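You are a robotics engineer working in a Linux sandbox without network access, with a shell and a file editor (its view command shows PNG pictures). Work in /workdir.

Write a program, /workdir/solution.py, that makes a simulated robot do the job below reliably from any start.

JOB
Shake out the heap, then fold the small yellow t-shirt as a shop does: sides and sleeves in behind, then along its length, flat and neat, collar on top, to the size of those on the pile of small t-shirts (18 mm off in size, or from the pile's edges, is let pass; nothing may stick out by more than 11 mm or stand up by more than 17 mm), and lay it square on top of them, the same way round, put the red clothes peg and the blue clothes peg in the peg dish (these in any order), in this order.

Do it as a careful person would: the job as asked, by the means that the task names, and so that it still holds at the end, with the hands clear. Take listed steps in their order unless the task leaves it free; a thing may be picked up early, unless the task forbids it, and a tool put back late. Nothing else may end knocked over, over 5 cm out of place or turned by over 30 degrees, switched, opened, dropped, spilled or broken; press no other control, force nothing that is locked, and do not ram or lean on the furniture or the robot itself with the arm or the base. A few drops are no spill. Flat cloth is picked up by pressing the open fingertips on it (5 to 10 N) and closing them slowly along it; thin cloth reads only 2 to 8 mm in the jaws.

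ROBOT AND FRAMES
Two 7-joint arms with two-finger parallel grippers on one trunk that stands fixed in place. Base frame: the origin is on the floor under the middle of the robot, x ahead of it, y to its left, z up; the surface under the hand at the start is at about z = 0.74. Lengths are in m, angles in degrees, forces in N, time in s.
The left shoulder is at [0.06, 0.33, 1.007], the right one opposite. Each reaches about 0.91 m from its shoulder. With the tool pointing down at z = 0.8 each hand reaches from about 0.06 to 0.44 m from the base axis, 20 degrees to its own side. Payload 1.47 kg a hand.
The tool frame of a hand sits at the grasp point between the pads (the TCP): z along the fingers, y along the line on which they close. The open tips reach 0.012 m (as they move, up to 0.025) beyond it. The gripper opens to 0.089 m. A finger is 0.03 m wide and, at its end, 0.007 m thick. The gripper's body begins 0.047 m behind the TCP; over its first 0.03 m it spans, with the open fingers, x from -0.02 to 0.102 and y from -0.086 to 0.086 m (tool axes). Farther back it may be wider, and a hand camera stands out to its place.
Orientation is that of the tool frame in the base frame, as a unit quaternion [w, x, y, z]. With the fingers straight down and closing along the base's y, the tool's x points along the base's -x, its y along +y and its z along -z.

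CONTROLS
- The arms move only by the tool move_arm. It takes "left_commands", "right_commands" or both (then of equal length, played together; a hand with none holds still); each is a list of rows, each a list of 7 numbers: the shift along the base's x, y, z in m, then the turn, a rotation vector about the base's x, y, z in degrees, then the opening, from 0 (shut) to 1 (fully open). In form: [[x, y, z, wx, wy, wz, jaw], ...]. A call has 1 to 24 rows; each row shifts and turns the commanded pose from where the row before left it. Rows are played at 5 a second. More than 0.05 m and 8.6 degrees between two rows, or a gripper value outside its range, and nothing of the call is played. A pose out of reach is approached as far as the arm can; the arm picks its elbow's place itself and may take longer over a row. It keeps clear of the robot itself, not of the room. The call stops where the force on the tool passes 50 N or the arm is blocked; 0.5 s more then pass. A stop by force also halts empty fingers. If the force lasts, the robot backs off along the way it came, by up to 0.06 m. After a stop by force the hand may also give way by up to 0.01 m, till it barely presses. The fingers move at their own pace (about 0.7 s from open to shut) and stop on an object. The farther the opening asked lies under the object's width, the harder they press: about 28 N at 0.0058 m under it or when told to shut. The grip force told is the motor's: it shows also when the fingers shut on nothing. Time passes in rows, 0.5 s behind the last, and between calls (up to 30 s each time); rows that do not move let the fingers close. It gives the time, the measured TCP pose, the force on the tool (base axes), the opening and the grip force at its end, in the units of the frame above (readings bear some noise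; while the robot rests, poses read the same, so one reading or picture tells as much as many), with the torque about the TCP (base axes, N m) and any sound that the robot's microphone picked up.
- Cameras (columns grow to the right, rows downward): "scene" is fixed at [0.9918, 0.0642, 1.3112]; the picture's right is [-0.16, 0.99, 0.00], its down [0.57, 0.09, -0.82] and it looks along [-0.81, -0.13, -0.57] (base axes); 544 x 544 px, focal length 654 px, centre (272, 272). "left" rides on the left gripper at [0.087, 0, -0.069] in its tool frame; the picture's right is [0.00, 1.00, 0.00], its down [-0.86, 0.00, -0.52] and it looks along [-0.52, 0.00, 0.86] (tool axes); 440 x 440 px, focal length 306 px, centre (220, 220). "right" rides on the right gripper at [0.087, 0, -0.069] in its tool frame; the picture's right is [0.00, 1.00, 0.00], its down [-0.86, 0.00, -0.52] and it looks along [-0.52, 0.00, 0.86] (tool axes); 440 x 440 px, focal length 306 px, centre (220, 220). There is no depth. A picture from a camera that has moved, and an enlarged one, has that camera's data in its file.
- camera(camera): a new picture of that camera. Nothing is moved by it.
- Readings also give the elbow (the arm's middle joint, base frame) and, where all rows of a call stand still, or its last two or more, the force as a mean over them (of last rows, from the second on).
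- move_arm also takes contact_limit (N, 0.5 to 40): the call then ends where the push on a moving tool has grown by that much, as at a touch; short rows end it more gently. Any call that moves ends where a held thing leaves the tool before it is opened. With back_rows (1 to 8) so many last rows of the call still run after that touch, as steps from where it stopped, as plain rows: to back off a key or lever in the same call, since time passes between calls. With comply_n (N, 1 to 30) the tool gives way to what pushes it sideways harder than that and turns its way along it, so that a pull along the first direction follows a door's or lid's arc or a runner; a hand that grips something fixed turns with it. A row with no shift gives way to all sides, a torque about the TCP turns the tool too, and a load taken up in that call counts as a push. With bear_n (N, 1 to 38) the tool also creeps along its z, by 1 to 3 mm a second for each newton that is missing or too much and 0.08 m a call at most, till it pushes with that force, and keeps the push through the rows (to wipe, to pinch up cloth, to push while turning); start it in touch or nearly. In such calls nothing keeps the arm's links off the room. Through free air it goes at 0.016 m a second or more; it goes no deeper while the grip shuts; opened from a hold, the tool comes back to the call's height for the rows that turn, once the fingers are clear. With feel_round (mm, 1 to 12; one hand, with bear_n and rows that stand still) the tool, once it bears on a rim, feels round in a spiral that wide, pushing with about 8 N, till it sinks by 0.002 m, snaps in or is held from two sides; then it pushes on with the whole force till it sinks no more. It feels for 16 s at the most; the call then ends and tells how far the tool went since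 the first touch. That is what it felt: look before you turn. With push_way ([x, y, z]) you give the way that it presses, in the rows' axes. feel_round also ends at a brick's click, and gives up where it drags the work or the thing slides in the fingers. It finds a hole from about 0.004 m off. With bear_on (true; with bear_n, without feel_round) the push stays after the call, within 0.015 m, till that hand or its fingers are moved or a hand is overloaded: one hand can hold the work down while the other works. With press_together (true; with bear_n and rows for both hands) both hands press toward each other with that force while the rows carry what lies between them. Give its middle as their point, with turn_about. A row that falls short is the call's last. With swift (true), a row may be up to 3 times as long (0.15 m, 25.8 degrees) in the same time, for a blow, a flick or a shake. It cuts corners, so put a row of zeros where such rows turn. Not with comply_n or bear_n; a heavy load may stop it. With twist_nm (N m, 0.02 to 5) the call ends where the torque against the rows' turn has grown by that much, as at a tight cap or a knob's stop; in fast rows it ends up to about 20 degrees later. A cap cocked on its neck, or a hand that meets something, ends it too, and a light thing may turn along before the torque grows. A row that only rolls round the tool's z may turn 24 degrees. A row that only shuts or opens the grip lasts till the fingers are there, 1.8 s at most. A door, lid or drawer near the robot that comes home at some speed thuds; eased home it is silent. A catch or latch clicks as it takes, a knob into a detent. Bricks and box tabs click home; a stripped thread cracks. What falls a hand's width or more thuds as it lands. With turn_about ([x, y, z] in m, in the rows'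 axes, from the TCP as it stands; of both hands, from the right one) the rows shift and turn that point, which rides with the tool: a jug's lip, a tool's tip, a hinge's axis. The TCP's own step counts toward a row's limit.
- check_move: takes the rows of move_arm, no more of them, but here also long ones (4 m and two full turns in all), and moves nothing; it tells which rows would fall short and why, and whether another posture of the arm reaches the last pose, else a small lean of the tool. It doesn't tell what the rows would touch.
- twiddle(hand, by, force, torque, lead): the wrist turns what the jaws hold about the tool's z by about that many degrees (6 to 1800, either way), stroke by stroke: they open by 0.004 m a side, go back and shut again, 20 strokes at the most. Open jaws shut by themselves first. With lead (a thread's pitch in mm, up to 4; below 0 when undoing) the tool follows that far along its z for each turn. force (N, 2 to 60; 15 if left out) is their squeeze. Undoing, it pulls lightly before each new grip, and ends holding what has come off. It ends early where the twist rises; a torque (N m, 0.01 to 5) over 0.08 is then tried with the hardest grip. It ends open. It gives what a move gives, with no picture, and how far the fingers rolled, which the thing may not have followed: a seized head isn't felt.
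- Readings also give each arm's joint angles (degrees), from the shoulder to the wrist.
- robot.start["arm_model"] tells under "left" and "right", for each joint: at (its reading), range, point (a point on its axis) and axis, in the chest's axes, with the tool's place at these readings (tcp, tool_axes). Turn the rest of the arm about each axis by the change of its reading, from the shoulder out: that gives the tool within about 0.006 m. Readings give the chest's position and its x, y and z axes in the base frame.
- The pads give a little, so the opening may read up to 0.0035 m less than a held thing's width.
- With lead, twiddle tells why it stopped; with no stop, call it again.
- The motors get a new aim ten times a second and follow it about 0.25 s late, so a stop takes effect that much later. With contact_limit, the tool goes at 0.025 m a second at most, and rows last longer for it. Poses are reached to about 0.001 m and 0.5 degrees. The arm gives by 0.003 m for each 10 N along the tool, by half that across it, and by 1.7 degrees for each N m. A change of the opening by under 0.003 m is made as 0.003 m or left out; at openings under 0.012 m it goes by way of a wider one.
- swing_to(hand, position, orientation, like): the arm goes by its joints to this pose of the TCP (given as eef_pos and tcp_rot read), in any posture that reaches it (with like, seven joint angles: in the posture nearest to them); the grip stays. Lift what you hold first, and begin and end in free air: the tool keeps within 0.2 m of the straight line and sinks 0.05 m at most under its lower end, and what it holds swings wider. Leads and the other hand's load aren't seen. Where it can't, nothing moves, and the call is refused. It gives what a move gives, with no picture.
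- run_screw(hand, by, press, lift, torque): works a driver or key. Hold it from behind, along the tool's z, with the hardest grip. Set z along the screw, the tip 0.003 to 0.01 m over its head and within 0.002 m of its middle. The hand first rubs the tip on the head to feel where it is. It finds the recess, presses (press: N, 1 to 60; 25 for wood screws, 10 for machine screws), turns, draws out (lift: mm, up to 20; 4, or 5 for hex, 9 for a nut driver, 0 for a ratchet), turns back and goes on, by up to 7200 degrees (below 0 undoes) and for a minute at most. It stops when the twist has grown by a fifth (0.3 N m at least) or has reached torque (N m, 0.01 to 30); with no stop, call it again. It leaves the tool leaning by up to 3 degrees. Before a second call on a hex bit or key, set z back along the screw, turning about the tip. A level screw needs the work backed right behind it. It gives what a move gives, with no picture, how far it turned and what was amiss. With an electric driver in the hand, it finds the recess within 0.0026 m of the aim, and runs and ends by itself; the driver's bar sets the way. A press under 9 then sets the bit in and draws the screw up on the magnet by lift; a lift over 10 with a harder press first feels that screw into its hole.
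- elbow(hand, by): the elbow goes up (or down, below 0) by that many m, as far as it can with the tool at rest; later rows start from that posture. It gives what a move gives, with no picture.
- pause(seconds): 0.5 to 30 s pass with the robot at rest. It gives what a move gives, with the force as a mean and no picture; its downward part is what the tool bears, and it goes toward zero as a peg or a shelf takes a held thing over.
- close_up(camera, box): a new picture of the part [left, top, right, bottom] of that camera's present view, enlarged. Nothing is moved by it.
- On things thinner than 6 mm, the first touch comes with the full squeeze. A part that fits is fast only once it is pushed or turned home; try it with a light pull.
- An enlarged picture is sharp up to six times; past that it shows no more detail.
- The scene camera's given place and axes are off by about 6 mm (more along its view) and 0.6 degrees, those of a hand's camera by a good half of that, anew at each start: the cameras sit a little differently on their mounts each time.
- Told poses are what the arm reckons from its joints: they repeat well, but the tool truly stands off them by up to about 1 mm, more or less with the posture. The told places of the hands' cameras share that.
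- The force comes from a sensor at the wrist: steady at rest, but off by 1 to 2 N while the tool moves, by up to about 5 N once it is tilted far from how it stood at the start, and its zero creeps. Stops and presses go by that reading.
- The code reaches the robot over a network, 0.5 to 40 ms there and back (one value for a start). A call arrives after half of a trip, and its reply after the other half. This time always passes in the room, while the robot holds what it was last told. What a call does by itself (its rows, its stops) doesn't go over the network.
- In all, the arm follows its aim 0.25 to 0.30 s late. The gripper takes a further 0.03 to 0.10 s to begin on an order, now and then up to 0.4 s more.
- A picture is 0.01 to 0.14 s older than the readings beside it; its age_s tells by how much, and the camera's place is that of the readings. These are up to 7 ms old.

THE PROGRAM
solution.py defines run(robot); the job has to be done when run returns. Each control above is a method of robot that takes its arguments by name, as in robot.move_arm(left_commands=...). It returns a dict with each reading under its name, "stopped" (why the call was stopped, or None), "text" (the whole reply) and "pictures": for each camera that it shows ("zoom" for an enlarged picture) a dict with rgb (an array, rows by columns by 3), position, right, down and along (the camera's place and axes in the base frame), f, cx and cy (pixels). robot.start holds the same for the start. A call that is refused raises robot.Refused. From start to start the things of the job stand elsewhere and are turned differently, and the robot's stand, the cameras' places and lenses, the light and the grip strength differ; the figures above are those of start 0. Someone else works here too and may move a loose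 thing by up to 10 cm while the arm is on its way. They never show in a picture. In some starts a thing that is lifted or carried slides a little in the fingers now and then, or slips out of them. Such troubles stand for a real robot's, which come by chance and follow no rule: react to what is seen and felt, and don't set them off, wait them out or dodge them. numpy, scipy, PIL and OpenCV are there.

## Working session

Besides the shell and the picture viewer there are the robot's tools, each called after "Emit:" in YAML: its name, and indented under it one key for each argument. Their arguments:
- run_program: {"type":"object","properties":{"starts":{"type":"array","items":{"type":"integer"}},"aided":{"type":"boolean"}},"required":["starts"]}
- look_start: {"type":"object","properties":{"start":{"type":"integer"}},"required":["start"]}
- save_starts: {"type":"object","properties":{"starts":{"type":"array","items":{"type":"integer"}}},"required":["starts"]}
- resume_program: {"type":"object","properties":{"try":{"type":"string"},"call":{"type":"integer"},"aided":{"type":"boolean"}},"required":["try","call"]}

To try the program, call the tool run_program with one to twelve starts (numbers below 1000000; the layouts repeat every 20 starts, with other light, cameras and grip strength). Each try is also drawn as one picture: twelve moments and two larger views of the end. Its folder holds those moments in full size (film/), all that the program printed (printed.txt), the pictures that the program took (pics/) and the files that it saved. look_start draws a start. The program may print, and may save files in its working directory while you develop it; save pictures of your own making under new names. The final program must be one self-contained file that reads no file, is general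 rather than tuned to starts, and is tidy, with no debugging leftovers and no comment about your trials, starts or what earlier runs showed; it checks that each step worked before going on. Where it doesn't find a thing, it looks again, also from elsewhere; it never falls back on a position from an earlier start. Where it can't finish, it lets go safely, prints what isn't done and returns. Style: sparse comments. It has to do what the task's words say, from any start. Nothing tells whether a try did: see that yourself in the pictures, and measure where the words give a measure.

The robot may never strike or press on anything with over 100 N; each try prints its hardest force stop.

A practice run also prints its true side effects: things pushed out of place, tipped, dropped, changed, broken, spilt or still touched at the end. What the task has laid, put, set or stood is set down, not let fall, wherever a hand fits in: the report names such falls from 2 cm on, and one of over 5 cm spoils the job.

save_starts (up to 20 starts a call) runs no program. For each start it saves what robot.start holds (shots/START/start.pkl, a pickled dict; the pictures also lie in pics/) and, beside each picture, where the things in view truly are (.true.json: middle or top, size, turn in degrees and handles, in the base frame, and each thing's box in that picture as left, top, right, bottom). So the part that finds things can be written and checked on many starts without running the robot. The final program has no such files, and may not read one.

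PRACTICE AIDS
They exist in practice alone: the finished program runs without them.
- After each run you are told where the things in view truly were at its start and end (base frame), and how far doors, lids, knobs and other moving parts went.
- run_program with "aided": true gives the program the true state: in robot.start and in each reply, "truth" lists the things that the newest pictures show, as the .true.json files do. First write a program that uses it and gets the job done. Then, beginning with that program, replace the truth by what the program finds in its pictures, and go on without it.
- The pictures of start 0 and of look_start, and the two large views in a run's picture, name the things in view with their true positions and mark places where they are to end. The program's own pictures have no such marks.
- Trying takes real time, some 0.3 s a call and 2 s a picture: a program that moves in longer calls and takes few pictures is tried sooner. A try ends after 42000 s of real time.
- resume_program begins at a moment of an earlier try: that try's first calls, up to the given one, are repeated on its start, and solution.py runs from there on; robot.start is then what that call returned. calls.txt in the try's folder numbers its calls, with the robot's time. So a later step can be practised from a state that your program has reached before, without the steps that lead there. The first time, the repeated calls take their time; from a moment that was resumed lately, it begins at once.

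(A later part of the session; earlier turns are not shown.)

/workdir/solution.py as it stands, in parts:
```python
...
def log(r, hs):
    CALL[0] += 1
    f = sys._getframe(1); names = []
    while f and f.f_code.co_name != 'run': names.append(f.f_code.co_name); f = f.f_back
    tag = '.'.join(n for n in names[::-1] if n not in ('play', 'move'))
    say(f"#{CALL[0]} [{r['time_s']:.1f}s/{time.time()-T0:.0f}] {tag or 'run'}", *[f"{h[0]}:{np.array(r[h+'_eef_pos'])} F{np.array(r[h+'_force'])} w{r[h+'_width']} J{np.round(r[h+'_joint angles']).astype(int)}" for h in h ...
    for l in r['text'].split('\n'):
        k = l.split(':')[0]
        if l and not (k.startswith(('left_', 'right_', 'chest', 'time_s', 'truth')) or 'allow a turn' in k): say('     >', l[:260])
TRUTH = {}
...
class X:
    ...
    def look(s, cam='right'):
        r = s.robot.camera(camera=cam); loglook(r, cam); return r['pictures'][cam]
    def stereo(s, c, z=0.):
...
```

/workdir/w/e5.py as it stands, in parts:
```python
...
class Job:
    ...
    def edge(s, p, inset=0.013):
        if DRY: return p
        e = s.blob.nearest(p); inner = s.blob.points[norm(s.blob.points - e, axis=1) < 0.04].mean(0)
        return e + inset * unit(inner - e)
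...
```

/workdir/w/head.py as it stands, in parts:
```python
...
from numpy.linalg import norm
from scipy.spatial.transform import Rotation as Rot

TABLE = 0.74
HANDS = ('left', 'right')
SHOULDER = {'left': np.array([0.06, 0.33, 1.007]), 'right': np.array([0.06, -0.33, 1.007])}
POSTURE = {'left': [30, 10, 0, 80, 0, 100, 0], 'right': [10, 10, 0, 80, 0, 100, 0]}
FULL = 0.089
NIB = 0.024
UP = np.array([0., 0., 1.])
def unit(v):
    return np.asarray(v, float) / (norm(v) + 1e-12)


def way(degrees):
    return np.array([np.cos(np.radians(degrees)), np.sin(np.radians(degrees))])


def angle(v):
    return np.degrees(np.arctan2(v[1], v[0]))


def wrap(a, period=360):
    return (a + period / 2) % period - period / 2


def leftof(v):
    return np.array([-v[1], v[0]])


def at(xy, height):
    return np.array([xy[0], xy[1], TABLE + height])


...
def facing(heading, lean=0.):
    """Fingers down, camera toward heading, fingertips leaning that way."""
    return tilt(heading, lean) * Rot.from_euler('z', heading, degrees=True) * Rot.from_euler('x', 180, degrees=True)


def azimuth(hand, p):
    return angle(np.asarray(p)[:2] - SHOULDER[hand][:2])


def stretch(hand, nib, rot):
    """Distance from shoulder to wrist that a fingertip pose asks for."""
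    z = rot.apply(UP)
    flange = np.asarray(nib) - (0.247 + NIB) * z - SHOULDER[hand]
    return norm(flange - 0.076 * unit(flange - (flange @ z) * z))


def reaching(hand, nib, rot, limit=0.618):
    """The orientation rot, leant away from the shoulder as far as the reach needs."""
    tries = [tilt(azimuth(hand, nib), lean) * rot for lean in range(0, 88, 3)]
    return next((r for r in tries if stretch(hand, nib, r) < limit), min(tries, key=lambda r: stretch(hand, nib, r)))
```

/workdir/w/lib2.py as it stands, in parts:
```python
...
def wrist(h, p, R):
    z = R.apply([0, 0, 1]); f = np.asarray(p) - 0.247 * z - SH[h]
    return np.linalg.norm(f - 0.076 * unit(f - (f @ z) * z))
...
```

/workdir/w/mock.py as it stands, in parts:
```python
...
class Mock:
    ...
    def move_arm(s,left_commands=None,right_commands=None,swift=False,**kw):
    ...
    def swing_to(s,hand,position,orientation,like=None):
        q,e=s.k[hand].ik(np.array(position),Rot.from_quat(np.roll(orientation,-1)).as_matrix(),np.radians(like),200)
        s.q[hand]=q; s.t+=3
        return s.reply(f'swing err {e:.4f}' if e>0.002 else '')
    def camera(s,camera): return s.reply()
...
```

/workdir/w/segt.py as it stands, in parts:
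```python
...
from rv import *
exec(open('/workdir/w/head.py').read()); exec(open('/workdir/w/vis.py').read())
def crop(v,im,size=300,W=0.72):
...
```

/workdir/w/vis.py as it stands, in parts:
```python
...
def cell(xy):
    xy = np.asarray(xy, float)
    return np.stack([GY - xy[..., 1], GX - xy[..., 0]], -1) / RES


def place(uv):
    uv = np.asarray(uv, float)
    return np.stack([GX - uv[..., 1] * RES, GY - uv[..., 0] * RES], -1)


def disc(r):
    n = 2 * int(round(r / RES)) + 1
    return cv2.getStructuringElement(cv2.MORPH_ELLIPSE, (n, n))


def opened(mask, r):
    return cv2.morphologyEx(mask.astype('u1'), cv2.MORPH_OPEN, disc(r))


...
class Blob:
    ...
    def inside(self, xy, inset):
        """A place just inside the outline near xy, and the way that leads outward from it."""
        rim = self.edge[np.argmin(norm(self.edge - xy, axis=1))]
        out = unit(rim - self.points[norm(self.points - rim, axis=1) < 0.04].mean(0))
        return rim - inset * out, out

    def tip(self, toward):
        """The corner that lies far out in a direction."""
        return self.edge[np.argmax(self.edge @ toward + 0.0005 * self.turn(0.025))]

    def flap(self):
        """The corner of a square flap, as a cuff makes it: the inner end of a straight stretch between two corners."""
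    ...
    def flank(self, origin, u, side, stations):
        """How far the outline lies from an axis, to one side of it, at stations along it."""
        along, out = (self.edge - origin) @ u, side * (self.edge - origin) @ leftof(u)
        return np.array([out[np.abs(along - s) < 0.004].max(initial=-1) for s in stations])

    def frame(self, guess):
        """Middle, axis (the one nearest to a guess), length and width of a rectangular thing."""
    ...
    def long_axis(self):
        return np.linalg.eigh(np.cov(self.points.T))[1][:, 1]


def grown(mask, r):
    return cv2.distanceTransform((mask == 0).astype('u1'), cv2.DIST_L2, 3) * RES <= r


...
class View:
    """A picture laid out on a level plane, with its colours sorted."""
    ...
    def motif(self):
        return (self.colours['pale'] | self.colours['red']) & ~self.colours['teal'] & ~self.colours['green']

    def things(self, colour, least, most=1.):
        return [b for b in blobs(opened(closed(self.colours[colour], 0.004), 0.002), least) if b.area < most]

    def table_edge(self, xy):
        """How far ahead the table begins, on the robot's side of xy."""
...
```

```bash
cd /workdir; cat > w/arms.py <<'E'


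class Unfinished(Exception):
    pass


class Arms:
    """Moves the hands; places are those of the shut fingertips."""

    def __init__(self, robot):
        self.robot = robot
        self.now = robot.start
        self.jaw = {h: 1. for h in HANDS}
        self.grip = {}

    def rot(self, hand):
        return Rot.from_quat(np.roll(self.now[hand + '_tcp_rot'], -1))

    def nib(self, hand):
        return np.array(self.now[hand + '_eef_pos']) + NIB * self.rot(hand).apply(UP)

    def force(self, hand):
        return np.array(self.now[hand + '_force'])

    def holding(self, hands):
        return [h for h in hands if self.now[h + '_width'] > 0.0009]

    def there(self, hand, nib, slack=0.012):
        return norm(self.nib(hand) - nib) < slack

    def play(self, rows, **options):
        for i in range(0, len(next(iter(rows.values()))), 24):
            part = {h + '_commands': np.array(r[i:i + 24], float).tolist() for h, r in rows.items()}
            self.now = self.robot.move_arm(**part, **options)
            for h in rows:
                self.jaw[h] = part[h + '_commands'][-1][6]
            if self.now['stopped']:
                return False
        return True

    def move(self, paths, step=0.048, **options):
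        """paths: for each hand a list of (nib, orientation, opening); what is left out stays."""
        last = {h: (self.nib(h), self.rot(h), self.jaw[h]) for h in paths}
        rows = {h: [] for h in paths}
        turn = 8.4 * min(2.5, max(1, step / 0.048))
        for stops in zip(*paths.values()):
            legs, n = {}, 1
            for h, stop in zip(paths, stops):
                p0, r0, j0 = last[h]
                p1, r1, j1 = last[h] = [*stop, *last[h][len(stop):]]
                spin = (r1 * r0.inv()).as_rotvec(degrees=True)
                shift = p1 - p0 - NIB * (r1.apply(UP) - r0.apply(UP))
                n = max(n, int(np.ceil(max(norm(shift) / step, norm(spin) / turn) - 1e-6)))
                legs[h] = shift, spin, j0, j1
            for h, (shift, spin, j0, j1) in legs.items():
                rows[h] += [[*shift / n, *spin / n, j] for j in np.linspace(j0, j1, n + 1)[1:]]
        return self.play(rows, swift=step > 0.049, **options)

    def swing(self, hand, nib, rot):
        self.now = self.robot.swing_to(hand=hand, position=(nib - NIB * rot.apply(UP)).tolist(),
                                       orientation=np.roll(rot.as_quat(), 1).tolist(), like=POSTURE[hand])

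    def travel(self, poses):
        """Takes empty hands to (nib, orientation, opening), clear of what lies on the table."""
        def path(hand):
            start, (nib, rot, jaw) = self.nib(hand), poses[hand]
            turn = (rot * self.rot(hand).inv()).as_rotvec()
            via = start + 0.4 * (nib - start)
            via[2] = max(via[2], TABLE + 0.14)
            return [(via, Rot.from_rotvec(0.4 * turn) * self.rot(hand)), (nib, rot, jaw)]
        for hands in (list(poses), *([h] for h in poses)):
            hands = [h for h in hands if not self.there(h, poses[h][0], 0.02) or self.jaw[h] != poses[h][2]
                     or (poses[h][1] * self.rot(h).inv()).magnitude() > 0.08]
            if hands:
                self.move({h: path(h) for h in hands}, 0.11)
        return all(self.there(h, poses[h][0], 0.02) for h in poses)

    def carry(self, paths, step=0.048):
        """Takes held cloth through places; tells whether every hand still holds it."""
        for _ in range(3):
            self.move({h: [(p, reaching(h, p, facing(*self.grip[h]))) for p in path] for h, path in paths.items()}, step)
            if len(self.holding(paths)) < len(paths):
                return False
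            passed = min(np.argmin(norm(np.array(path) - self.nib(h), axis=1)) for h, path in paths.items())
            if all(self.there(h, path[-1], 0.02) for h, path in paths.items()):
                break
            paths = {h: path[min(passed + 1, len(path) - 1):] for h, path in paths.items()}
        return True

    def pinch(self, targets, width=0.04, base=0., lift=0.03):
        """targets: for each hand a place, a heading and a least lean; the fingers close across the heading."""
        poses = {}
        short = NIB + 0.030 - np.sqrt(0.055 ** 2 - (width / 2 - 0.0089) ** 2)
        for h, (xy, *wish) in targets.items():
            self.grip[h] = _, lean = stance(h, xy, *wish)
            rot = facing(*self.grip[h])
            poses[h] = at(xy, base + 0.002 + 0.012 * np.sin(np.radians(lean))) + short * rot.apply(UP), rot
        if not self.travel({h: (p + 0.07 * UP, r, width / FULL) for h, (p, r) in poses.items()}):
            return False
        self.move({h: [(p + z * UP, r) for z in (0.04, 0.018, 0.004, 0)] for h, (p, r) in poses.items()})
        if not all(self.there(h, p, 0.014) for h, (p, r) in poses.items()):
            self.release(targets)
            return False
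        rows = {}
        for h in targets:
            trim = np.clip((self.force(h)[2] - 5) * 0.0003, -0.0015, 0.006)
            rock = 0.0012 * way(self.grip[h][0])
            rows[h] = [[*rock * (-1) ** k, trim * (k == 0), 0, 0, 0, width / FULL * max(0, 1 - (k + 1) / 4)]
                       for k in range(8)] + [[0, 0, lift / 3, 0, 0, 0, 0], [0, 0, lift * 2 / 3, 0, 0, 0, 0]]
        self.play(rows)
        if len(self.holding(targets)) < len(targets):
            self.play({h: [[0, 0, 0.008 - lift, 0, 0, 0, 0]] for h in targets})
            self.release(targets)
            return False
        return True

    def release(self, hands, away=np.zeros(2)):
        steps = (0.001, 0.0015), (0.002, 0.002), (0.008, 0.003), (0.02, 0.02), (0, 0.045)
        self.play({h: [[*far * away, up, 0, 0, 0, 0.3] for far, up in steps] for h in hands})

    def shake(self, hands, size):
        self.play({h: [[0, 0, -size, 0, 0, 0, 0], [0] * 7, [0, 0, size, 0, 0, 0, 0], [0] * 7] * 2 for h in hands},
                  swift=True)
        return len(self.holding(hands)) == len(hands)
E
cat >> w/head.py <<'E'
E
python3 - <<'E'
s=open('/workdir/w/head.py').read().rstrip()+'''


def stance(hand, xy, heading, least=0):
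    """The heading and lean nearest to those asked for that reach a place on the table."""
    own = azimuth(hand, xy)
    for share in np.linspace(0, 1, 11):
        h = heading + (own - heading) * share
        for lean in range(least, max(least, int(16 + 32 * share)) + 1, 2):
            if stretch(hand, at(xy, 0.03), facing(h, lean)) < 0.625:
                return h, lean
    return own, 48


def natural(hand, xy, heading):
    """The heading or its opposite, whichever is easier on the wrist."""
    return azimuth(hand, xy) + wrap(heading - azimuth(hand, xy), 180)


def span(hand, xy):
    return norm(np.asarray(xy)[:2] - SHOULDER[hand][:2])


'''
open('/workdir/w/head.py','w').write(s)
E
cat > w/job.py <<'E'


class Job:
    def __init__(self, robot):
        self.robot, self.arms = robot, Arms(robot)
        self.rest = {'left': (np.array([0.56, 0.2, 1.02]), facing(-20), 1.),
                     'right': (np.array([0.45, -0.28, 1.24]), facing(0, 33), 1.)}

    # Looking

    def look(self, hand, height=0.005):
        return View(self.robot.camera(camera=hand)['pictures'][hand], height)

    def peek(self, hand, xy, height, distance):
        """A view from straight above a place."""
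        rot = facing(0, 31.3)
        nib = at(xy - [0.05 * distance, 0], height + distance) - rot.apply([0.087, 0, -0.069 - NIB])
        self.arms.travel({hand: (nib, reaching(hand, nib, rot), 1.)})
        return self.look(hand, height)

    def find(self, name, hand, pick, places, height, distance=0.4):
        """Looks from place to place until a thing lies in the middle of the view."""
        for xy in places:
            for _ in range(3):
                self.view = self.peek(hand, np.asarray(xy, float), height, distance)
                thing = pick(self.view)
                if thing is None:
                    break
                if norm(thing.centre - xy) < 0.12 * distance:
                    return thing
                xy = thing.centre
        raise Unfinished(f'{name} was not found')

    def home(self):
        """Takes both hands back and looks at the shirt."""
        self.arms.travel(self.rest)
        for hand in HANDS:
            joints = self.arms.now[hand + '_joint angles']
            if not self.arms.there(hand, self.rest[hand][0], 0.03) or abs(joints[0] - POSTURE[hand][0]) > 75:
                self.arms.swing(hand, *self.rest[hand][:2])
        self.view = self.look('right')
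        self.shirt = self.view.shirt() or self.find('the yellow t-shirt', 'right', View.shirt,
                                                    around(self.base + [0.2, 0], 0.2), 0.005, 0.55)

    def find_pile(self, places):
        top = self.find('the pile', 'right', lambda v: next(iter(v.things('green', 0.01)), None), places, PILE - 0.004)
        self.pile, self.pile_axis, *self.size = top.frame(0)
        say('pile', self.pile, angle(self.pile_axis), self.size)

    def packet(self, near, guess):
        """Middle, axis, length and width of the folded shirt."""
        self.shirt = self.find('the folded t-shirt', 'right', View.shirt, around(near, 0.2), 0.012)
        middle, u, _, width = self.shirt.frame(guess)
        along = (self.shirt.edge - middle)[np.abs((self.shirt.edge - middle) @ leftof(u)) < 0.075] @ u
        back, front = np.median(along[along < 0]), np.percentile(along[along > 0], 95)
        say('packet', middle + (front + back) / 2 * u, angle(u), front - back, width)
        return middle + (front + back) / 2 * u, u, front - back, width

    def survey(self):
        for hand in HANDS:
            self.arms.swing(hand, *self.rest[hand][:2])
        heap = self.find('the yellow t-shirt', 'right', View.shirt, around(np.array([0.5, -0.27]), 0.22), 0.005, 0.56)
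        view = self.view
        self.edge = view.table_edge(heap.centre)
        others = [b for colour in ('teal', 'blue', 'red') for b in view.things(colour, 0.0005, 0.02)
                  if b.centre[1] > heap.centre[1] + 0.15 and b.centre[0] > self.edge]
        self.find_pile([b.centre for b in view.things('green', 0.004)[:1]] + around(heap.centre - [0, 0.35], 0.2))
        right = self.pile[1] + self.size[1] / 2
        self.limit = min([right + 0.53] + [b.edge[:, 1].min() for b in others])
        self.base = np.array([max(0.385, self.edge + 0.03), (self.limit + right) / 2])
        self.rest['left'][0][1] = self.base[1] + 0.43
        self.rest['right'][0][:2] = self.base + [0.05, -0.03]
        self.shirt, self.view = heap, view
        say('survey', heap.centre, self.edge, self.limit, self.base)

    def free(self, xy):
        """The place nearest to xy, toward the shirt's middle, where fingers fit on the bare table."""
        taken = grown(opened(self.view.colours['green'] | self.view.colours['teal'], 0.004), 0.028)
        for _ in range(20):
            off = np.abs([(xy - self.pile) @ self.pile_axis, (xy - self.pile) @ leftof(self.pile_axis)])
            if not taken[tuple(cell(xy).astype(int)[::-1])] and (off > np.divide(self.size, 2) + 0.022).any():
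                break
            xy = xy + 0.005 * unit(self.shirt.centre - xy)
        return np.array([max(xy[0], self.edge + 0.022), xy[1]])

    # Shaking out

    def trail(self, hand, length=0.55):
        """Lays the hanging shirt down in a line that ends near the robot, to the left."""
        end = self.base + [0.03, 0.17]
        self.arms.grip[hand] = -20, 0
        top = at(end + length * LINE, 0.6)
        if self.arms.carry({hand: [top]}, 0.08):
            self.arms.carry({hand: [at(end + (length - 0.05) * LINE, 0.54), at(end + 0.03 * LINE, 0.05), at(end, 0.012)]}, 0.06)
        self.arms.release([hand])

    def shake_out(self, corner, bite):
        arms = self.arms
        xy, out = self.shirt.inside(corner, bite)
        xy = self.free(xy)
        hand = 'right' if stretch('right', at(xy, 0.03), facing(azimuth('right', xy), 44)) < 0.625 else 'left'
        if not arms.pinch({hand: (xy, natural(hand, xy, angle(out)))}, 0.045):
            return None
        held = arms.carry({hand: [at(xy, 0.2)]}, 0.1)
        arms.grip[hand] = 0, 0
        if held and arms.carry({hand: [at(self.base + [0.18, -0.06 if hand == 'right' else 0.08], 0.62)]}, 0.1) \
                and arms.shake([hand], 0.09):
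            self.trail(hand, 0.55 if hand == 'right' else 0.25)
            return 'line'
        arms.release([hand])
        return 'heap'

    def spread(self, corners, bite, middle, across, drag, hang, travel):
        """Holds the shirt taut by two corners, shakes it and lays it down, the hands ending at middle."""
        arms = self.arms
        grips = [self.free(self.shirt.inside(c, bite)[0]) for c in corners]
        gap, slant = norm(grips[1] - grips[0]), angle(grips[1] - grips[0])
        if gap < 0.22 or span('left', grips[0]) > 0.86 or span('right', grips[1]) > 0.86:
            return 'heap'
        if not arms.pinch({h: (xy, natural(h, xy, slant)) for h, xy in zip(HANDS, grips)}):
            return None
        for h in HANDS:
            arms.grip[h] = np.clip(arms.grip[h][0] + wrap(angle(across) - slant), -130, 110), 0
        gap = min(gap - 0.03, 0.41)

        def both(stops, step=0.048):
            return arms.carry({h: [at(xy + side * across * gap / 2, z) for xy, z in stops]
                               for h, side in zip(HANDS, (-1, 1))}, step)

        travel = next((t for t in np.arange(travel, 0.2, -0.01)
                       if norm(at(middle - t * drag - across * gap / 2, hang) - SHOULDER['left']) < 0.895), 0.2)
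        begin = middle - travel * drag
        high = [(middle - travel * drag * (0.7 if drag[0] < 0 else 1), hang + 0.07)]
        held = both(high, 0.08)
        for _ in range(7):
            pull = (arms.force('left') - arms.force('right'))[:2] @ across / 2
            if not held or pull > 0.9:
                break
            gap += 0.016
            held = both(high)
        gap -= max(0, pull - 1) * 0.004
        say('gap', gap, pull)
        if held and arms.shake(HANDS, 0.06) and both([(begin, hang + 0.02)]) \
                and both([(begin + 0.01 * drag, hang), (middle - 0.04 * drag, 0.04), (middle, 0.012)], 0.055):
            arms.release(HANDS)
            return 'spread'
        keeper = arms.holding(HANDS)[:1]
        arms.travel({h: self.rest[h] for h in HANDS if h not in keeper})
        for hand in keeper:
            self.trail(hand, 0.55 if hand == 'right' else 0.25)
        return 'line' if keeper else 'heap'

    def align(self, side, stations, expected):
        """Moves the shirt's axis so that one flank lies at the expected distance from it."""
        seen = self.shirt.flank(self.origin, self.axis, side, stations)
        if (seen < 0).sum() < len(seen) / 2:
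            slope, shift = theilslopes(side * (seen - expected)[seen > 0], stations[seen > 0], method='joint')[:2]
            self.origin = self.origin + shift * leftof(self.axis)
            self.axis = unit(self.axis + slope * leftof(self.axis))

    def extent(self):
        """Moves the origin to the hem and tells how far the collar lies from it."""
        along, across = (self.shirt.edge - self.origin) @ self.axis, (self.shirt.edge - self.origin) @ leftof(self.axis)
        hem = np.median(along[(np.abs(across) < 0.08) & (along < along.mean())])
        self.origin = self.origin + hem * self.axis
        return along.max() - hem

    def lies_flat(self, hem):
        """Sets the shirt's axis from its hem and tells whether it lies open and flat."""
        shirt = self.shirt
        self.origin, self.axis = np.mean(hem, 0), leftof(unit(hem[1] - hem[0]))
        for _ in range(2):
            sides = [shirt.flank(self.origin, self.axis, side, WAIST) for side in (1, -1)]
            self.half = np.median(np.mean(sides, 0))
            self.align(1, WAIST, np.mean(sides, 0))
        length = self.extent()
        points = shirt.points - self.origin
        collar = points[points @ self.axis > length - 0.03].mean(0)
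        askew = collar @ leftof(self.axis)
        sleeves = min(shirt.flank(self.origin, self.axis, side, np.linspace(0.3, 0.38, 5)).max() for side in (1, -1))
        self.axis = unit(self.axis + 0.6 * askew / length * leftof(self.axis))
        say('flat', self.origin, angle(self.axis), 'area', shirt.area, 'len', length, 'half', self.half, 'askew', askew, 'sleeves', sleeves)
        return shirt.area > 0.155 and length > 0.445 and abs(askew) < 0.03 and sleeves > self.half + 0.008

    def flatten(self, state):
        """Works the shirt open until it lies flat, back up, with the hem toward the robot."""
        misses = lays = lines = 0
        for _ in range(STEPS):
            shirt, bite = self.shirt, 0.011 + 0.008 * misses
            hem = None if state in ('heap', 'line') else shirt.hem()
            flat = hem and self.lies_flat(hem)
            face_up = flat and (self.view.motif() & (cv2.erode(shirt.mask, disc(0.06)) > 0)).sum() > 80
            say('STATE', state, 'hem', hem, 'flat', flat, 'face_up', face_up, 'area', shirt.area)
            placed = flat and norm(self.origin - self.base) < 0.09 and abs(angle(self.axis)) < 15
            if placed and not face_up:
                return
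            slant = way(-76)
            by_sleeves = np.array([max(0.67, self.edge + 0.38), self.base[1] - 0.01]), slant, leftof(slant), 0.31, 0.33
            if face_up:
                done = self.shake_out(shirt.tip(way(-70)), bite)
            elif hem and lays < 3:
                done = self.spread(hem, bite + 0.006, self.base + [0.01, 0.02], way(-92), way(178), 0.41, 0.43)
                done = 'laid' if done == 'spread' else done
            elif state == 'line':
                done = self.spread([shirt.tip(-LINE), shirt.tip(LINE)], bite, *by_sleeves)
            elif state == 'spread' and np.ptp(shirt.edge @ leftof(slant)) > 0.21:
                done = self.spread([shirt.tip(-slant), shirt.tip(way(-128))], bite, *by_sleeves)
                done = 'again' if done == 'spread' else done
            elif state == 'heap':
                done = self.shake_out(shirt.flap() if shirt.area < 0.045 else shirt.tip(way(100)), bite + 0.012)
            else:
                lines += done is not None
                done = self.shake_out(shirt.tip(way(-76 if lines % 3 == 0 else 104)), bite)
            misses = (misses + 1) % 4 if done is None else 0
            lays = lays + 1 if done == 'laid' else lays if done is None else 0
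            state = done or state
            self.home()
        raise Unfinished('the t-shirt would not lie flat')

    # Folding

    def crease(self, along):
        """How far from the shirt's axis a side is folded; the hem half is narrower, to hide behind the front."""
        return self.size[1] / 2 - 0.010 + 0.012 * along / 0.42

    def excess(self, side):
        out = self.shirt.flank(self.origin, self.axis, side, SIDE) - self.crease(SIDE)
        return out[SIDE < 0.13].max(), out[SIDE > 0.27].max()

    def fold_side(self, side):
        """Folds one side in: the left hand takes the hem's corner and the right hand the sleeve."""
        arms = self.arms
        for attempt in range(4):
            hem_out, sleeve_out = self.excess(side)
            say('side', side, self.origin, angle(self.axis), 'excess', hem_out, sleeve_out)
            if max(hem_out, sleeve_out) < 0.03:
                return True
            origin, u, v = self.origin, self.axis, side * leftof(self.axis)
            rim = self.shirt.edge
            along = (rim - origin) @ u
            grips = {}
            if hem_out > 0.03:
                xy = self.free(rim[np.argmax(np.where(along < 0.08, rim @ (v - 0.7 * u), -9))] - 0.011 * v + 0.015 * u)
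                grips['left'] = xy, angle(u) - (12 if side > 0 else 50), 44
            if sleeve_out > 0.03:
                xy = self.free(rim[np.argmax(np.where(along > 0.27, rim @ (v + 0.25 * u), -9))] - 0.014 * v - 0.008 * u)
                grips['right'] = xy, angle(u) + 12 * (side > 0), 0
            # The first fold also draws the shirt over, so that the left hand gets to its other side.
            pull = 0.
            if side > 0 and len(grips) == 2:
                pull = next((p for p in np.arange(0, 0.045, 0.005) if span('left', origin + (p - 0.16) * v) < 0.8), 0.045)
            if attempt < 3 and arms.pinch(grips, lift=0.015):
                paths = {}
                for hand, (xy, *_) in grips.items():
                    along, out = (xy - origin) @ u, (xy - origin) @ v
                    start, end = out + pull - 0.004, pull + 2 * self.crease(along) - out + SLACK[hand][side]
                    say('  fold', hand, along, out, pull, end)
                    paths[hand] = [at(origin + along * u + (start + (end - start) * share) * v, z + rise * (start - end))
                                   for share, z, rise in ARC]
                if not arms.carry(paths, 0.035):
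                    for hand in arms.holding(paths):
                        arms.carry({hand: paths[hand][-2:]}, 0.035)
                arms.release(grips, -v)
            self.home()
            self.align(-side, *((WAIST, self.half) if side > 0 else (SIDE, self.crease(SIDE))))
            self.extent()
        return False

    def pinch_end(self, middle, u, inset=0.012):
        """Takes an end of the folded shirt with both hands; u leads from that end into the cloth."""
        v = leftof(u) * np.sign(u[0])
        grips = {}
        for hand, side in zip(HANDS, (1, -1)):
            back = self.shirt.flank(middle, leftof(u), 1, side * np.sign(u[0]) * np.linspace(0.058, 0.082, 5))
            grips[hand] = middle + side * 0.07 * v + (inset - np.median(back)) * u
        heading = angle(-v)
        if self.arms.pinch({'left': (grips['left'], heading, 34), 'right': (grips['right'], heading)}, lift=0.015):
            return grips

    def fold_length(self):
        """Lays the hem over onto the collar."""
        arms = self.arms
        for _ in range(3):
            sides = [self.shirt.flank(self.origin, self.axis, side, SIDE) for side in (1, -1)]
            self.align(1, SIDE, np.mean(sides, 0))
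            length = self.extent()
            origin, u = self.origin, self.axis
            say('strip', origin, angle(u), length, np.sum(sides, 0))
            if length < 0.33:
                return True
            fold = length - (self.size[0] - 0.015)
            grips = self.pinch_end(origin + 0.1 * u, u)
            if grips:
                back = next((b for b in np.arange(0.025, 0.16, 0.005)
                             if span('left', grips['left'] + (2 * fold - 0.027 - b) * u) < 0.82), 0.16)
                say('  back', back, fold)
                paths = {}
                for hand, xy in grips.items():
                    hem = (xy - origin) @ u - 0.012
                    start, end = hem + 0.032 - back, 2 * fold - hem - 0.015 - back
                    paths[hand] = [at(xy + (start + (end - start) * share - hem - 0.012) * u, z + 0.008 + 1.1 * rise * (end - start))
                                   for share, z, rise in ARC]
                if not arms.carry(paths, 0.04):
                    for hand in arms.holding(paths):
                        arms.carry({hand: paths[hand][-2:]}, 0.04)
                arms.release(HANDS, u)
            self.home()
        return False

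    def slide(self, middle, heading, stops):
        """Presses the open fingertips on the folded shirt and moves it to (place, turn), stop by stop."""
        arms = self.arms
        lean = max(stance('right', xy, heading + turn)[1] for xy, turn in stops)
        pose = lambda xy, z, turn: (at(xy + 0.012 * np.sin(np.radians(lean)) * way(heading + turn), z), facing(heading + turn, lean))
        if not arms.travel({'right': (*pose(middle, 0.07, 0), 1.)}):
            return
        low = 0.012 * np.sin(np.radians(lean)) - 0.003
        arms.move({'right': [pose(middle, z, 0) for z in (0.04, 0.02, low + 0.008, low)]})
        arms.play({'right': [[0, 0, -np.clip((PRESS - arms.force('right')[2]) * 0.0006, -0.003, 0.004), 0, 0, 0, 1]]})
        z = arms.nib('right')[2] - TABLE
        arms.move({'right': [pose(xy, z, turn) for xy, turn in stops]}, 0.045, bear_n=PRESS)
        arms.move({'right': [(arms.nib('right') + z * UP,) for z in (0.02, 0.065)]})

    def turn_round(self, middle, u, wanted):
        """Turns the folded shirt on the table until its axis u points the wanted way."""
        turn = (wanted - angle(u)) % 360 - 360
        goal = np.array([max(self.edge + 0.18, 0.57), min(middle[1], self.limit - 0.18)])
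        self.slide(middle, -turn / 2 - 10, [(goal, turn / 4), (goal, turn / 2), (goal, turn)])
        return self.packet(goal, wanted)

    def turn_over(self, middle, u, length):
        """Lifts the folded shirt by its fold and lays it down on its other face; u leads from fold to collar."""
        arms = self.arms
        for _ in range(3):
            grips = self.pinch_end(middle, u)
            if grips:
                break
            self.home()
            middle, u, length, _ = self.packet(middle, angle(u))
        else:
            return None
        shift = -0.06 if u[0] < 0 else max(-0.06, self.edge + 0.035 - (middle - length / 2 * u)[0])
        length += 0.02

        def both(stops, step):
            return arms.carry({h: [at(xy + (shift - 0.012 + x) * u, z) for x, z in stops] for h, xy in grips.items()}, step)

        if not (both([(0.02, 0.1), (-0.03, 0.19), (-0.03, length + 0.02)], 0.045)
                and both([(0.02, length + 0.005), (0.11, length - 0.05), (0.2, 0.11), (length, 0.04), (length + 0.01, 0.018)], 0.04)):
            for hand in arms.holding(HANDS):
                arms.carry({hand: [at(grips[hand] + 0.15 * u, 0.015)]})
        arms.release(HANDS, u)
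        arms.travel({'left': self.rest['left']})
        return self.packet(middle + (shift + 0.02) * u, angle(u) + 180)

    def fold(self):
        """Folds the flat shirt; gives the result's middle, axis, length and width, collar up and away from the robot."""
        if not self.fold_side(1):
            return None
        self.align(1, SIDE, self.crease(SIDE))
        if not (self.fold_side(-1) and self.fold_length()):
            return None
        packet = self.packet(self.shirt.centre, angle(self.axis))
        wanted = angle(self.pile_axis)
        if VARIANT == 'R':
            packet = self.turn_round(*packet[:2], wanted + 180)
            return self.turn_over(*packet[:3])
        packet = self.turn_over(*packet[:3])
        return packet and self.turn_round(*packet[:2], wanted)

    # Stacking

    def nudge_pile(self, by):
        """Moves the pile along its axis with the open fingers: toward the robot if by is below 0."""
        u = self.pile_axis
        start = self.pile - np.sign(by) * (self.size[0] / 2 + 0.035) * u
        heading, lean = stance('right', start, angle(u), 18 if by > 0 else 0)
        rot, low = facing(heading, lean), 0.012 * np.sin(np.radians(lean)) - 0.008
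        start = start + 0.012 * np.sin(np.radians(lean)) * u
        end = start + (by + np.sign(by) * (0.02 - 0.02 * np.tan(np.radians(lean)) * (by < 0))) * u
        if self.arms.travel({'right': (at(start, 0.1), rot, 1.)}):
            self.arms.move({'right': [(at(start, 0.06), rot)]})
            if self.arms.move({'right': [(at(start, low), rot)]}, 0.02, contact_limit=6):
                self.arms.move({'right': [(at(end, low), rot)]}, 0.012)
            back = self.arms.nib('right')[:2] - np.sign(by) * 0.025 * u
            self.arms.move({'right': [(at(back, low + 0.004), rot), (at(back, 0.1), rot)]})

    def stack(self, middle, u, length):
        """Slides the folded shirt behind the pile and draws it over onto it."""
        arms = self.arms
        self.find_pile(around(self.pile, 0.2))
        self.drawn = 0.
        for _ in range(2):
            need = next((d for d in np.arange(0, 0.13, 0.005)
                         if span('right', self.pile + (self.size[0] / 2 + GAP + 0.012 - d) * self.pile_axis) < 0.722), 0.13)
            if need < 0.008:
                break
            before = self.pile
            self.nudge_pile(-need - 0.004)
            self.find_pile(around(self.pile - need * self.pile_axis, 0.2))
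            self.drawn += min((before - self.pile) @ self.pile_axis, need + 0.02)
        for attempt in range(6):
            pu, pv = self.pile_axis, leftof(self.pile_axis)
            goal = self.pile + (self.size[0] / 2 + GAP + length / 2) * pu
            turn, aside, ahead = wrap(angle(pu) - angle(u)), (middle - goal) @ pv, (middle - goal) @ pu
            say('stack', turn, aside, ahead)
            if abs(turn) < 2.5 + attempt and abs(aside) < 0.008 + 0.003 * attempt and abs(ahead) < 0.018:
                near = self.shirt.flank(middle, leftof(u), 1, np.linspace(-0.015, 0.015, 5))
                xy = middle - (np.median(near) - 0.012) * u
                if arms.pinch({'right': (xy, angle(pu) - 90)}, lift=0.015):
                    end = 0.004 + length / 2 - (np.median(near) + length / 2 - 0.022)
                    stops = [(0.06, 0.09), (end + 0.02, 0.085), (end - 0.004, PILE + 0.018), (end, PILE + 0.015)]
                    arms.carry({'right': [at(xy + 0.005 * pu, 0.05), at(xy + 0.008 * pu, 0.09)]
                                + [at(self.pile + x * pu, z) for x, z in stops]}, 0.04)
                    arms.release(['right'], -pu)
                    return
            else:
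                stops = [(goal + aside * pv + 0.015 * pu, turn), (goal + 0.04 * pv + 0.01 * pu, turn)] * bool(abs(aside) > 0.1)
                self.slide(middle, azimuth('right', goal) - turn, stops + [(goal, turn)])
            if attempt == 0:
                self.find_pile(around(self.pile, 0.2))
            middle, u, length, _ = self.packet(goal, angle(pu))
        raise Unfinished('the folded t-shirt could not be drawn onto the pile')

    def check_stack(self):
        top = self.find('the folded t-shirt', 'right', View.shirt, around(self.pile, 0.2), PILE + 0.012)
        middle, u, length, width = top.frame(angle(self.pile_axis))
        off = np.array([(middle - self.pile) @ self.pile_axis, (middle - self.pile) @ leftof(self.pile_axis)])
        say('RESULT', off, wrap(angle(u) - angle(self.pile_axis)), length, width)
        return (np.abs(off) + np.abs(np.subtract([length, width], self.size)) / 2).max() < 0.018

    # Pegs

    def put_peg(self, colour, side):
        arms = self.arms
        beside = np.array([self.edge + 0.2, self.limit + 0.06])

        def pick(kind, least, most):
            return lambda view: min((b for b in view.things(kind, least, most) if b.centre[1] > self.pile[1] + 0.22
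                                     and b.centre[0] > self.edge), key=lambda b: norm(b.centre - beside), default=None)

        def slot(dish):
            middle, u, length, width = dish.frame(0)
            return middle, u if length > width else way(natural('left', middle, angle(u) + 90))

        find_peg, find_dish = pick(colour, 0.0005, 0.003), pick('teal', 0.005, 0.02)
        where = [beside + [0.05, 0], beside - [0.1, 0]]
        for attempt in range(6):
            middle, u = slot(self.find('the peg dish', 'left', find_dish, where[:1] + around(beside, 0.2), 0.027, 0.3))
            peg = find_peg(View(self.view.pic, 0.012))
            if peg and abs((peg.centre - middle) @ u) < 0.035 and abs((peg.centre - middle) @ leftof(u)) < 0.035:
                return True
            if attempt == 5:
                break
            peg = self.find(f'the {colour} peg', 'left', find_peg, [peg.centre if peg else where[1]] + around(beside, 0.2), 0.008, 0.24)
            where = [middle, peg.centre]
            heading = natural('left', peg.centre, angle(peg.long_axis()))
            rot = facing(heading, PEG_LEAN)
            if not arms.travel({'left': (at(peg.centre, 0.06), rot, 0.5)}):
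                continue
            view = self.look('left', 0.008)
            close = find_peg(view)
            if close is None or norm(close.centre - peg.centre) > 0.015:
                continue
            xy, across = (peg.centre + close.centre) / 2, leftof(way(heading))
            for other in [b for kind in ('red', 'blue') if kind != colour for b in view.things(kind, 0.0003, 0.003)]:
                room = (other.centre - xy) @ across
                if abs((other.centre - xy) @ way(heading)) < 0.06 and abs(room) < 0.05:
                    xy = xy - np.sign(room) * min(0.008, 0.025 - abs(room) / 2) * across
            say('peg', colour, peg.centre, close.centre, xy, heading, 'dish', middle, angle(u))
            arms.move({'left': [(at(xy, 0.022), rot)]})
            arms.move({'left': [(at(xy, 0.001), rot)]}, 0.01, contact_limit=4)
            low = arms.nib('left')[2] - TABLE
            if low < 0.009:
                arms.play({'left': [[0, 0, 0.0015, 0, 0, 0, 0.4], [0, 0, 0, 0, 0, 0, 0.1], [0, 0, 0, 0, 0, 0, 0.1]]})
            arms.move({'left': [(at(xy, 0.043), rot)]}, 0.025)
            grip = arms.now['left_width']
            if low > 0.009 or not 0.0105 < grip < 0.026:
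                arms.move({'left': [(at(xy, 0.02), rot), (at(xy, 0.02), rot, 0.5), (at(xy, 0.07), rot)]})
                continue
            goal, turned = middle + side * 0.012 * leftof(u), facing(angle(u), PEG_LEAN)
            if arms.move({'left': [(at(goal, 0.043), turned)]}, 0.035) and arms.there('left', at(goal, 0.043)):
                arms.move({'left': [(at(goal, low + 0.001), turned)]}, 0.01, contact_limit=3)
                if arms.nib('left')[2] - TABLE > low + 0.019:
                    arms.move({'left': [(at(goal, 0.043), turned), (at(xy, 0.043), rot), (at(xy, low + 0.003), rot)]}, 0.03)
            jaw = (grip + 0.008) / FULL
            arms.play({'left': [[0, 0, z, 0, 0, 0, jaw] for z in (0, 0, 0.004, 0.015, 0.03)]})
        return False


def around(xy, r):
    return [xy] + [xy + r * way(a) for a in (0, 90, -90, 180)]


def run(robot):
    job = Job(robot)
    undone = []
    try:
        job.survey()
        job.flatten('heap')
        packet = job.fold()
        if not packet:
            raise Unfinished('the t-shirt could not be folded')
        job.stack(*packet[:3])
        if not job.check_stack():
            undone.append('the t-shirt does not lie square on the pile')
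        if job.drawn > 0.03:
            job.nudge_pile(job.drawn - 0.012)
        job.arms.travel(job.rest)
    except (Unfinished, robot.Refused) as trouble:
        undone.append(str(trouble))
        job.arms.release(HANDS)
        job.arms.travel(job.rest)
    for colour, side in (('red', -1), ('blue', 1)):
        try:
            if not job.put_peg(colour, side):
                undone.append(f'the {colour} peg is not in the dish')
        except (Unfinished, robot.Refused) as trouble:
            undone.append(str(trouble))
    job.arms.travel(job.rest)
    print('Not done: ' + '; '.join(undone) if undone else 'Done.')
E
cat > w/consts.py <<'E'
PILE = 0.041
GAP = 0.035
PRESS = 8
PEG_LEAN = 15
STEPS = 7
LINE = way(-42)
WAIST = np.linspace(0.05, 0.22, 12)
SIDE = np.linspace(0.03, 0.4, 20)
ARC = (0, 0.03, 0), (0.23, 0.012, 0.3), (0.6, 0.012, 0.35), (0.9, 0.016, 0.15), (1, 0.016, 0)
SLACK = {'left': {1: 0.004, -1: 0.02}, 'right': {1: 0.03, -1: 0.04}}
VARIANT = 'R'
E
sed -i 's/^from scipy.spatial.transform import Rotation as Rot/from scipy.spatial.transform import Rotation as Rot\nfrom scipy.stats import theilslopes/' w/head.py
cat > w/dbg.py <<'E'
import sys, time, traceback, signal
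np.set_printoptions(precision=3, suppress=True, linewidth=250)
LOG = open('log.txt', 'w'); T0 = time.time(); TRUTH = {}
def say(*a): print(*[round(float(x), 4) if isinstance(x, (float, np.floating)) else x for x in a], file=LOG, flush=True)
def _dog(*a): raise SystemExit('watchdog')
try: signal.signal(signal.SIGVTALRM, _dog); signal.setitimer(signal.ITIMER_VIRTUAL, 600, 5)
except Exception as e: say('no watchdog', e)
class Spy:
    def __init__(s, robot): s.robot = robot; s.start = robot.start; s.Refused = robot.Refused; s.n = 0; s.note(robot.start); s.old = None
    def note(s, r):
        for t in r.get('truth') or []:
            if 'centre' in t:
                if 'yellow' not in t['name'] and (t['name'] not in TRUTH or norm(np.subtract(t['centre'], TRUTH[t['name']]['centre'])) > 0.003): say('   thing', t['name'], t['centre'], t.get('yaw'), t.get('tilt'))
                TRUTH[t['name']] = t
    def __getattr__(s, name):
        def call(**k):
            if time.time() - T0 > LIMIT and name == 'camera' and not getattr(s, 'late', 0): s.late = 1; raise Unfinished('real time')
            r = getattr(s.robot, name)(**k); s.n += 1
            f = sys._getframe(1); names = []
            while f and f.f_code.co_name != 'run': names.append(f.f_code.co_name); f = f.f_back
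            tag = '.'.join(n for n in names[::-1] if n not in ('play', 'move', 'flatten', 'fold'))
            if name == 'camera':
                say(f'#{s.n} look', k['camera'], tag)
                for t in r.get('truth') or []:
                    if 'yellow' in t['name']: say('   truth', {k: v for k, v in t.items() if k not in ('name', 'box')})
                s.note(r); return r
            if name == 'check_move': return r
            hs = [h for h in HANDS if h + '_commands' in k or k.get('hand') == h]
            say(f"#{s.n} [{r['time_s']:.1f}s/{time.time()-T0:.0f}] {tag or 'run'}", *[f"{h[0]}:{np.array(r[h+'_eef_pos'])} F{np.array(r[h+'_force'])} w{r[h+'_width']} J{np.round(r[h+'_joint angles']).astype(int)}" for h in hs])
            for l in r['text'].split('\n'):
                key = l.split(':')[0]
                if l and not (key.startswith(('left_', 'right_', 'chest', 'time_s', 'truth', 'stops so far', 'hardest')) or 'allow a turn' in key): say('     >', l[:260])
            return r
        return call
LIMIT = 9000
E
cat > w/tail.py <<'E'
_run = run
def run(robot):
    global VARIANT
    VARIANT = 'RF'[int(round(robot.start['right_eef_pos'][0] * 1e4)) % 2]
    say('VARIANT', VARIANT)
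    spy = Spy(robot); jobs = []; init = Job.__init__
    Job.__init__ = lambda s, r: (init(s, r), jobs.append(s))[0]
    try: _run(spy)
    except Exception: say(traceback.format_exc())
    try:
        j = jobs[0]; spy.late = 1
        if hasattr(j, 'drawn'):
            c = j.pile + max(0, j.drawn - 0.012) * (j.drawn > 0.03) * j.pile_axis
            for dy in (-0.06, 0.06): j.peek('right', c + [-0.02, dy], 0.04, 0.36)
    except Exception: say(traceback.format_exc())
E
cat > w/mk.sh <<'E'
cd /workdir/w; cat head.py consts.py dbg.py vis.py arms.py job.py ${1:-tail.py} > ../solution.py
E
sh w/mk.sh; python3 -c "import ast;ast.parse(open('/workdir/solution.py').read())"; python3 -m pyflakes solution.py 2>&1 | head
```

```text
python3.13: No module named pyflakes
```

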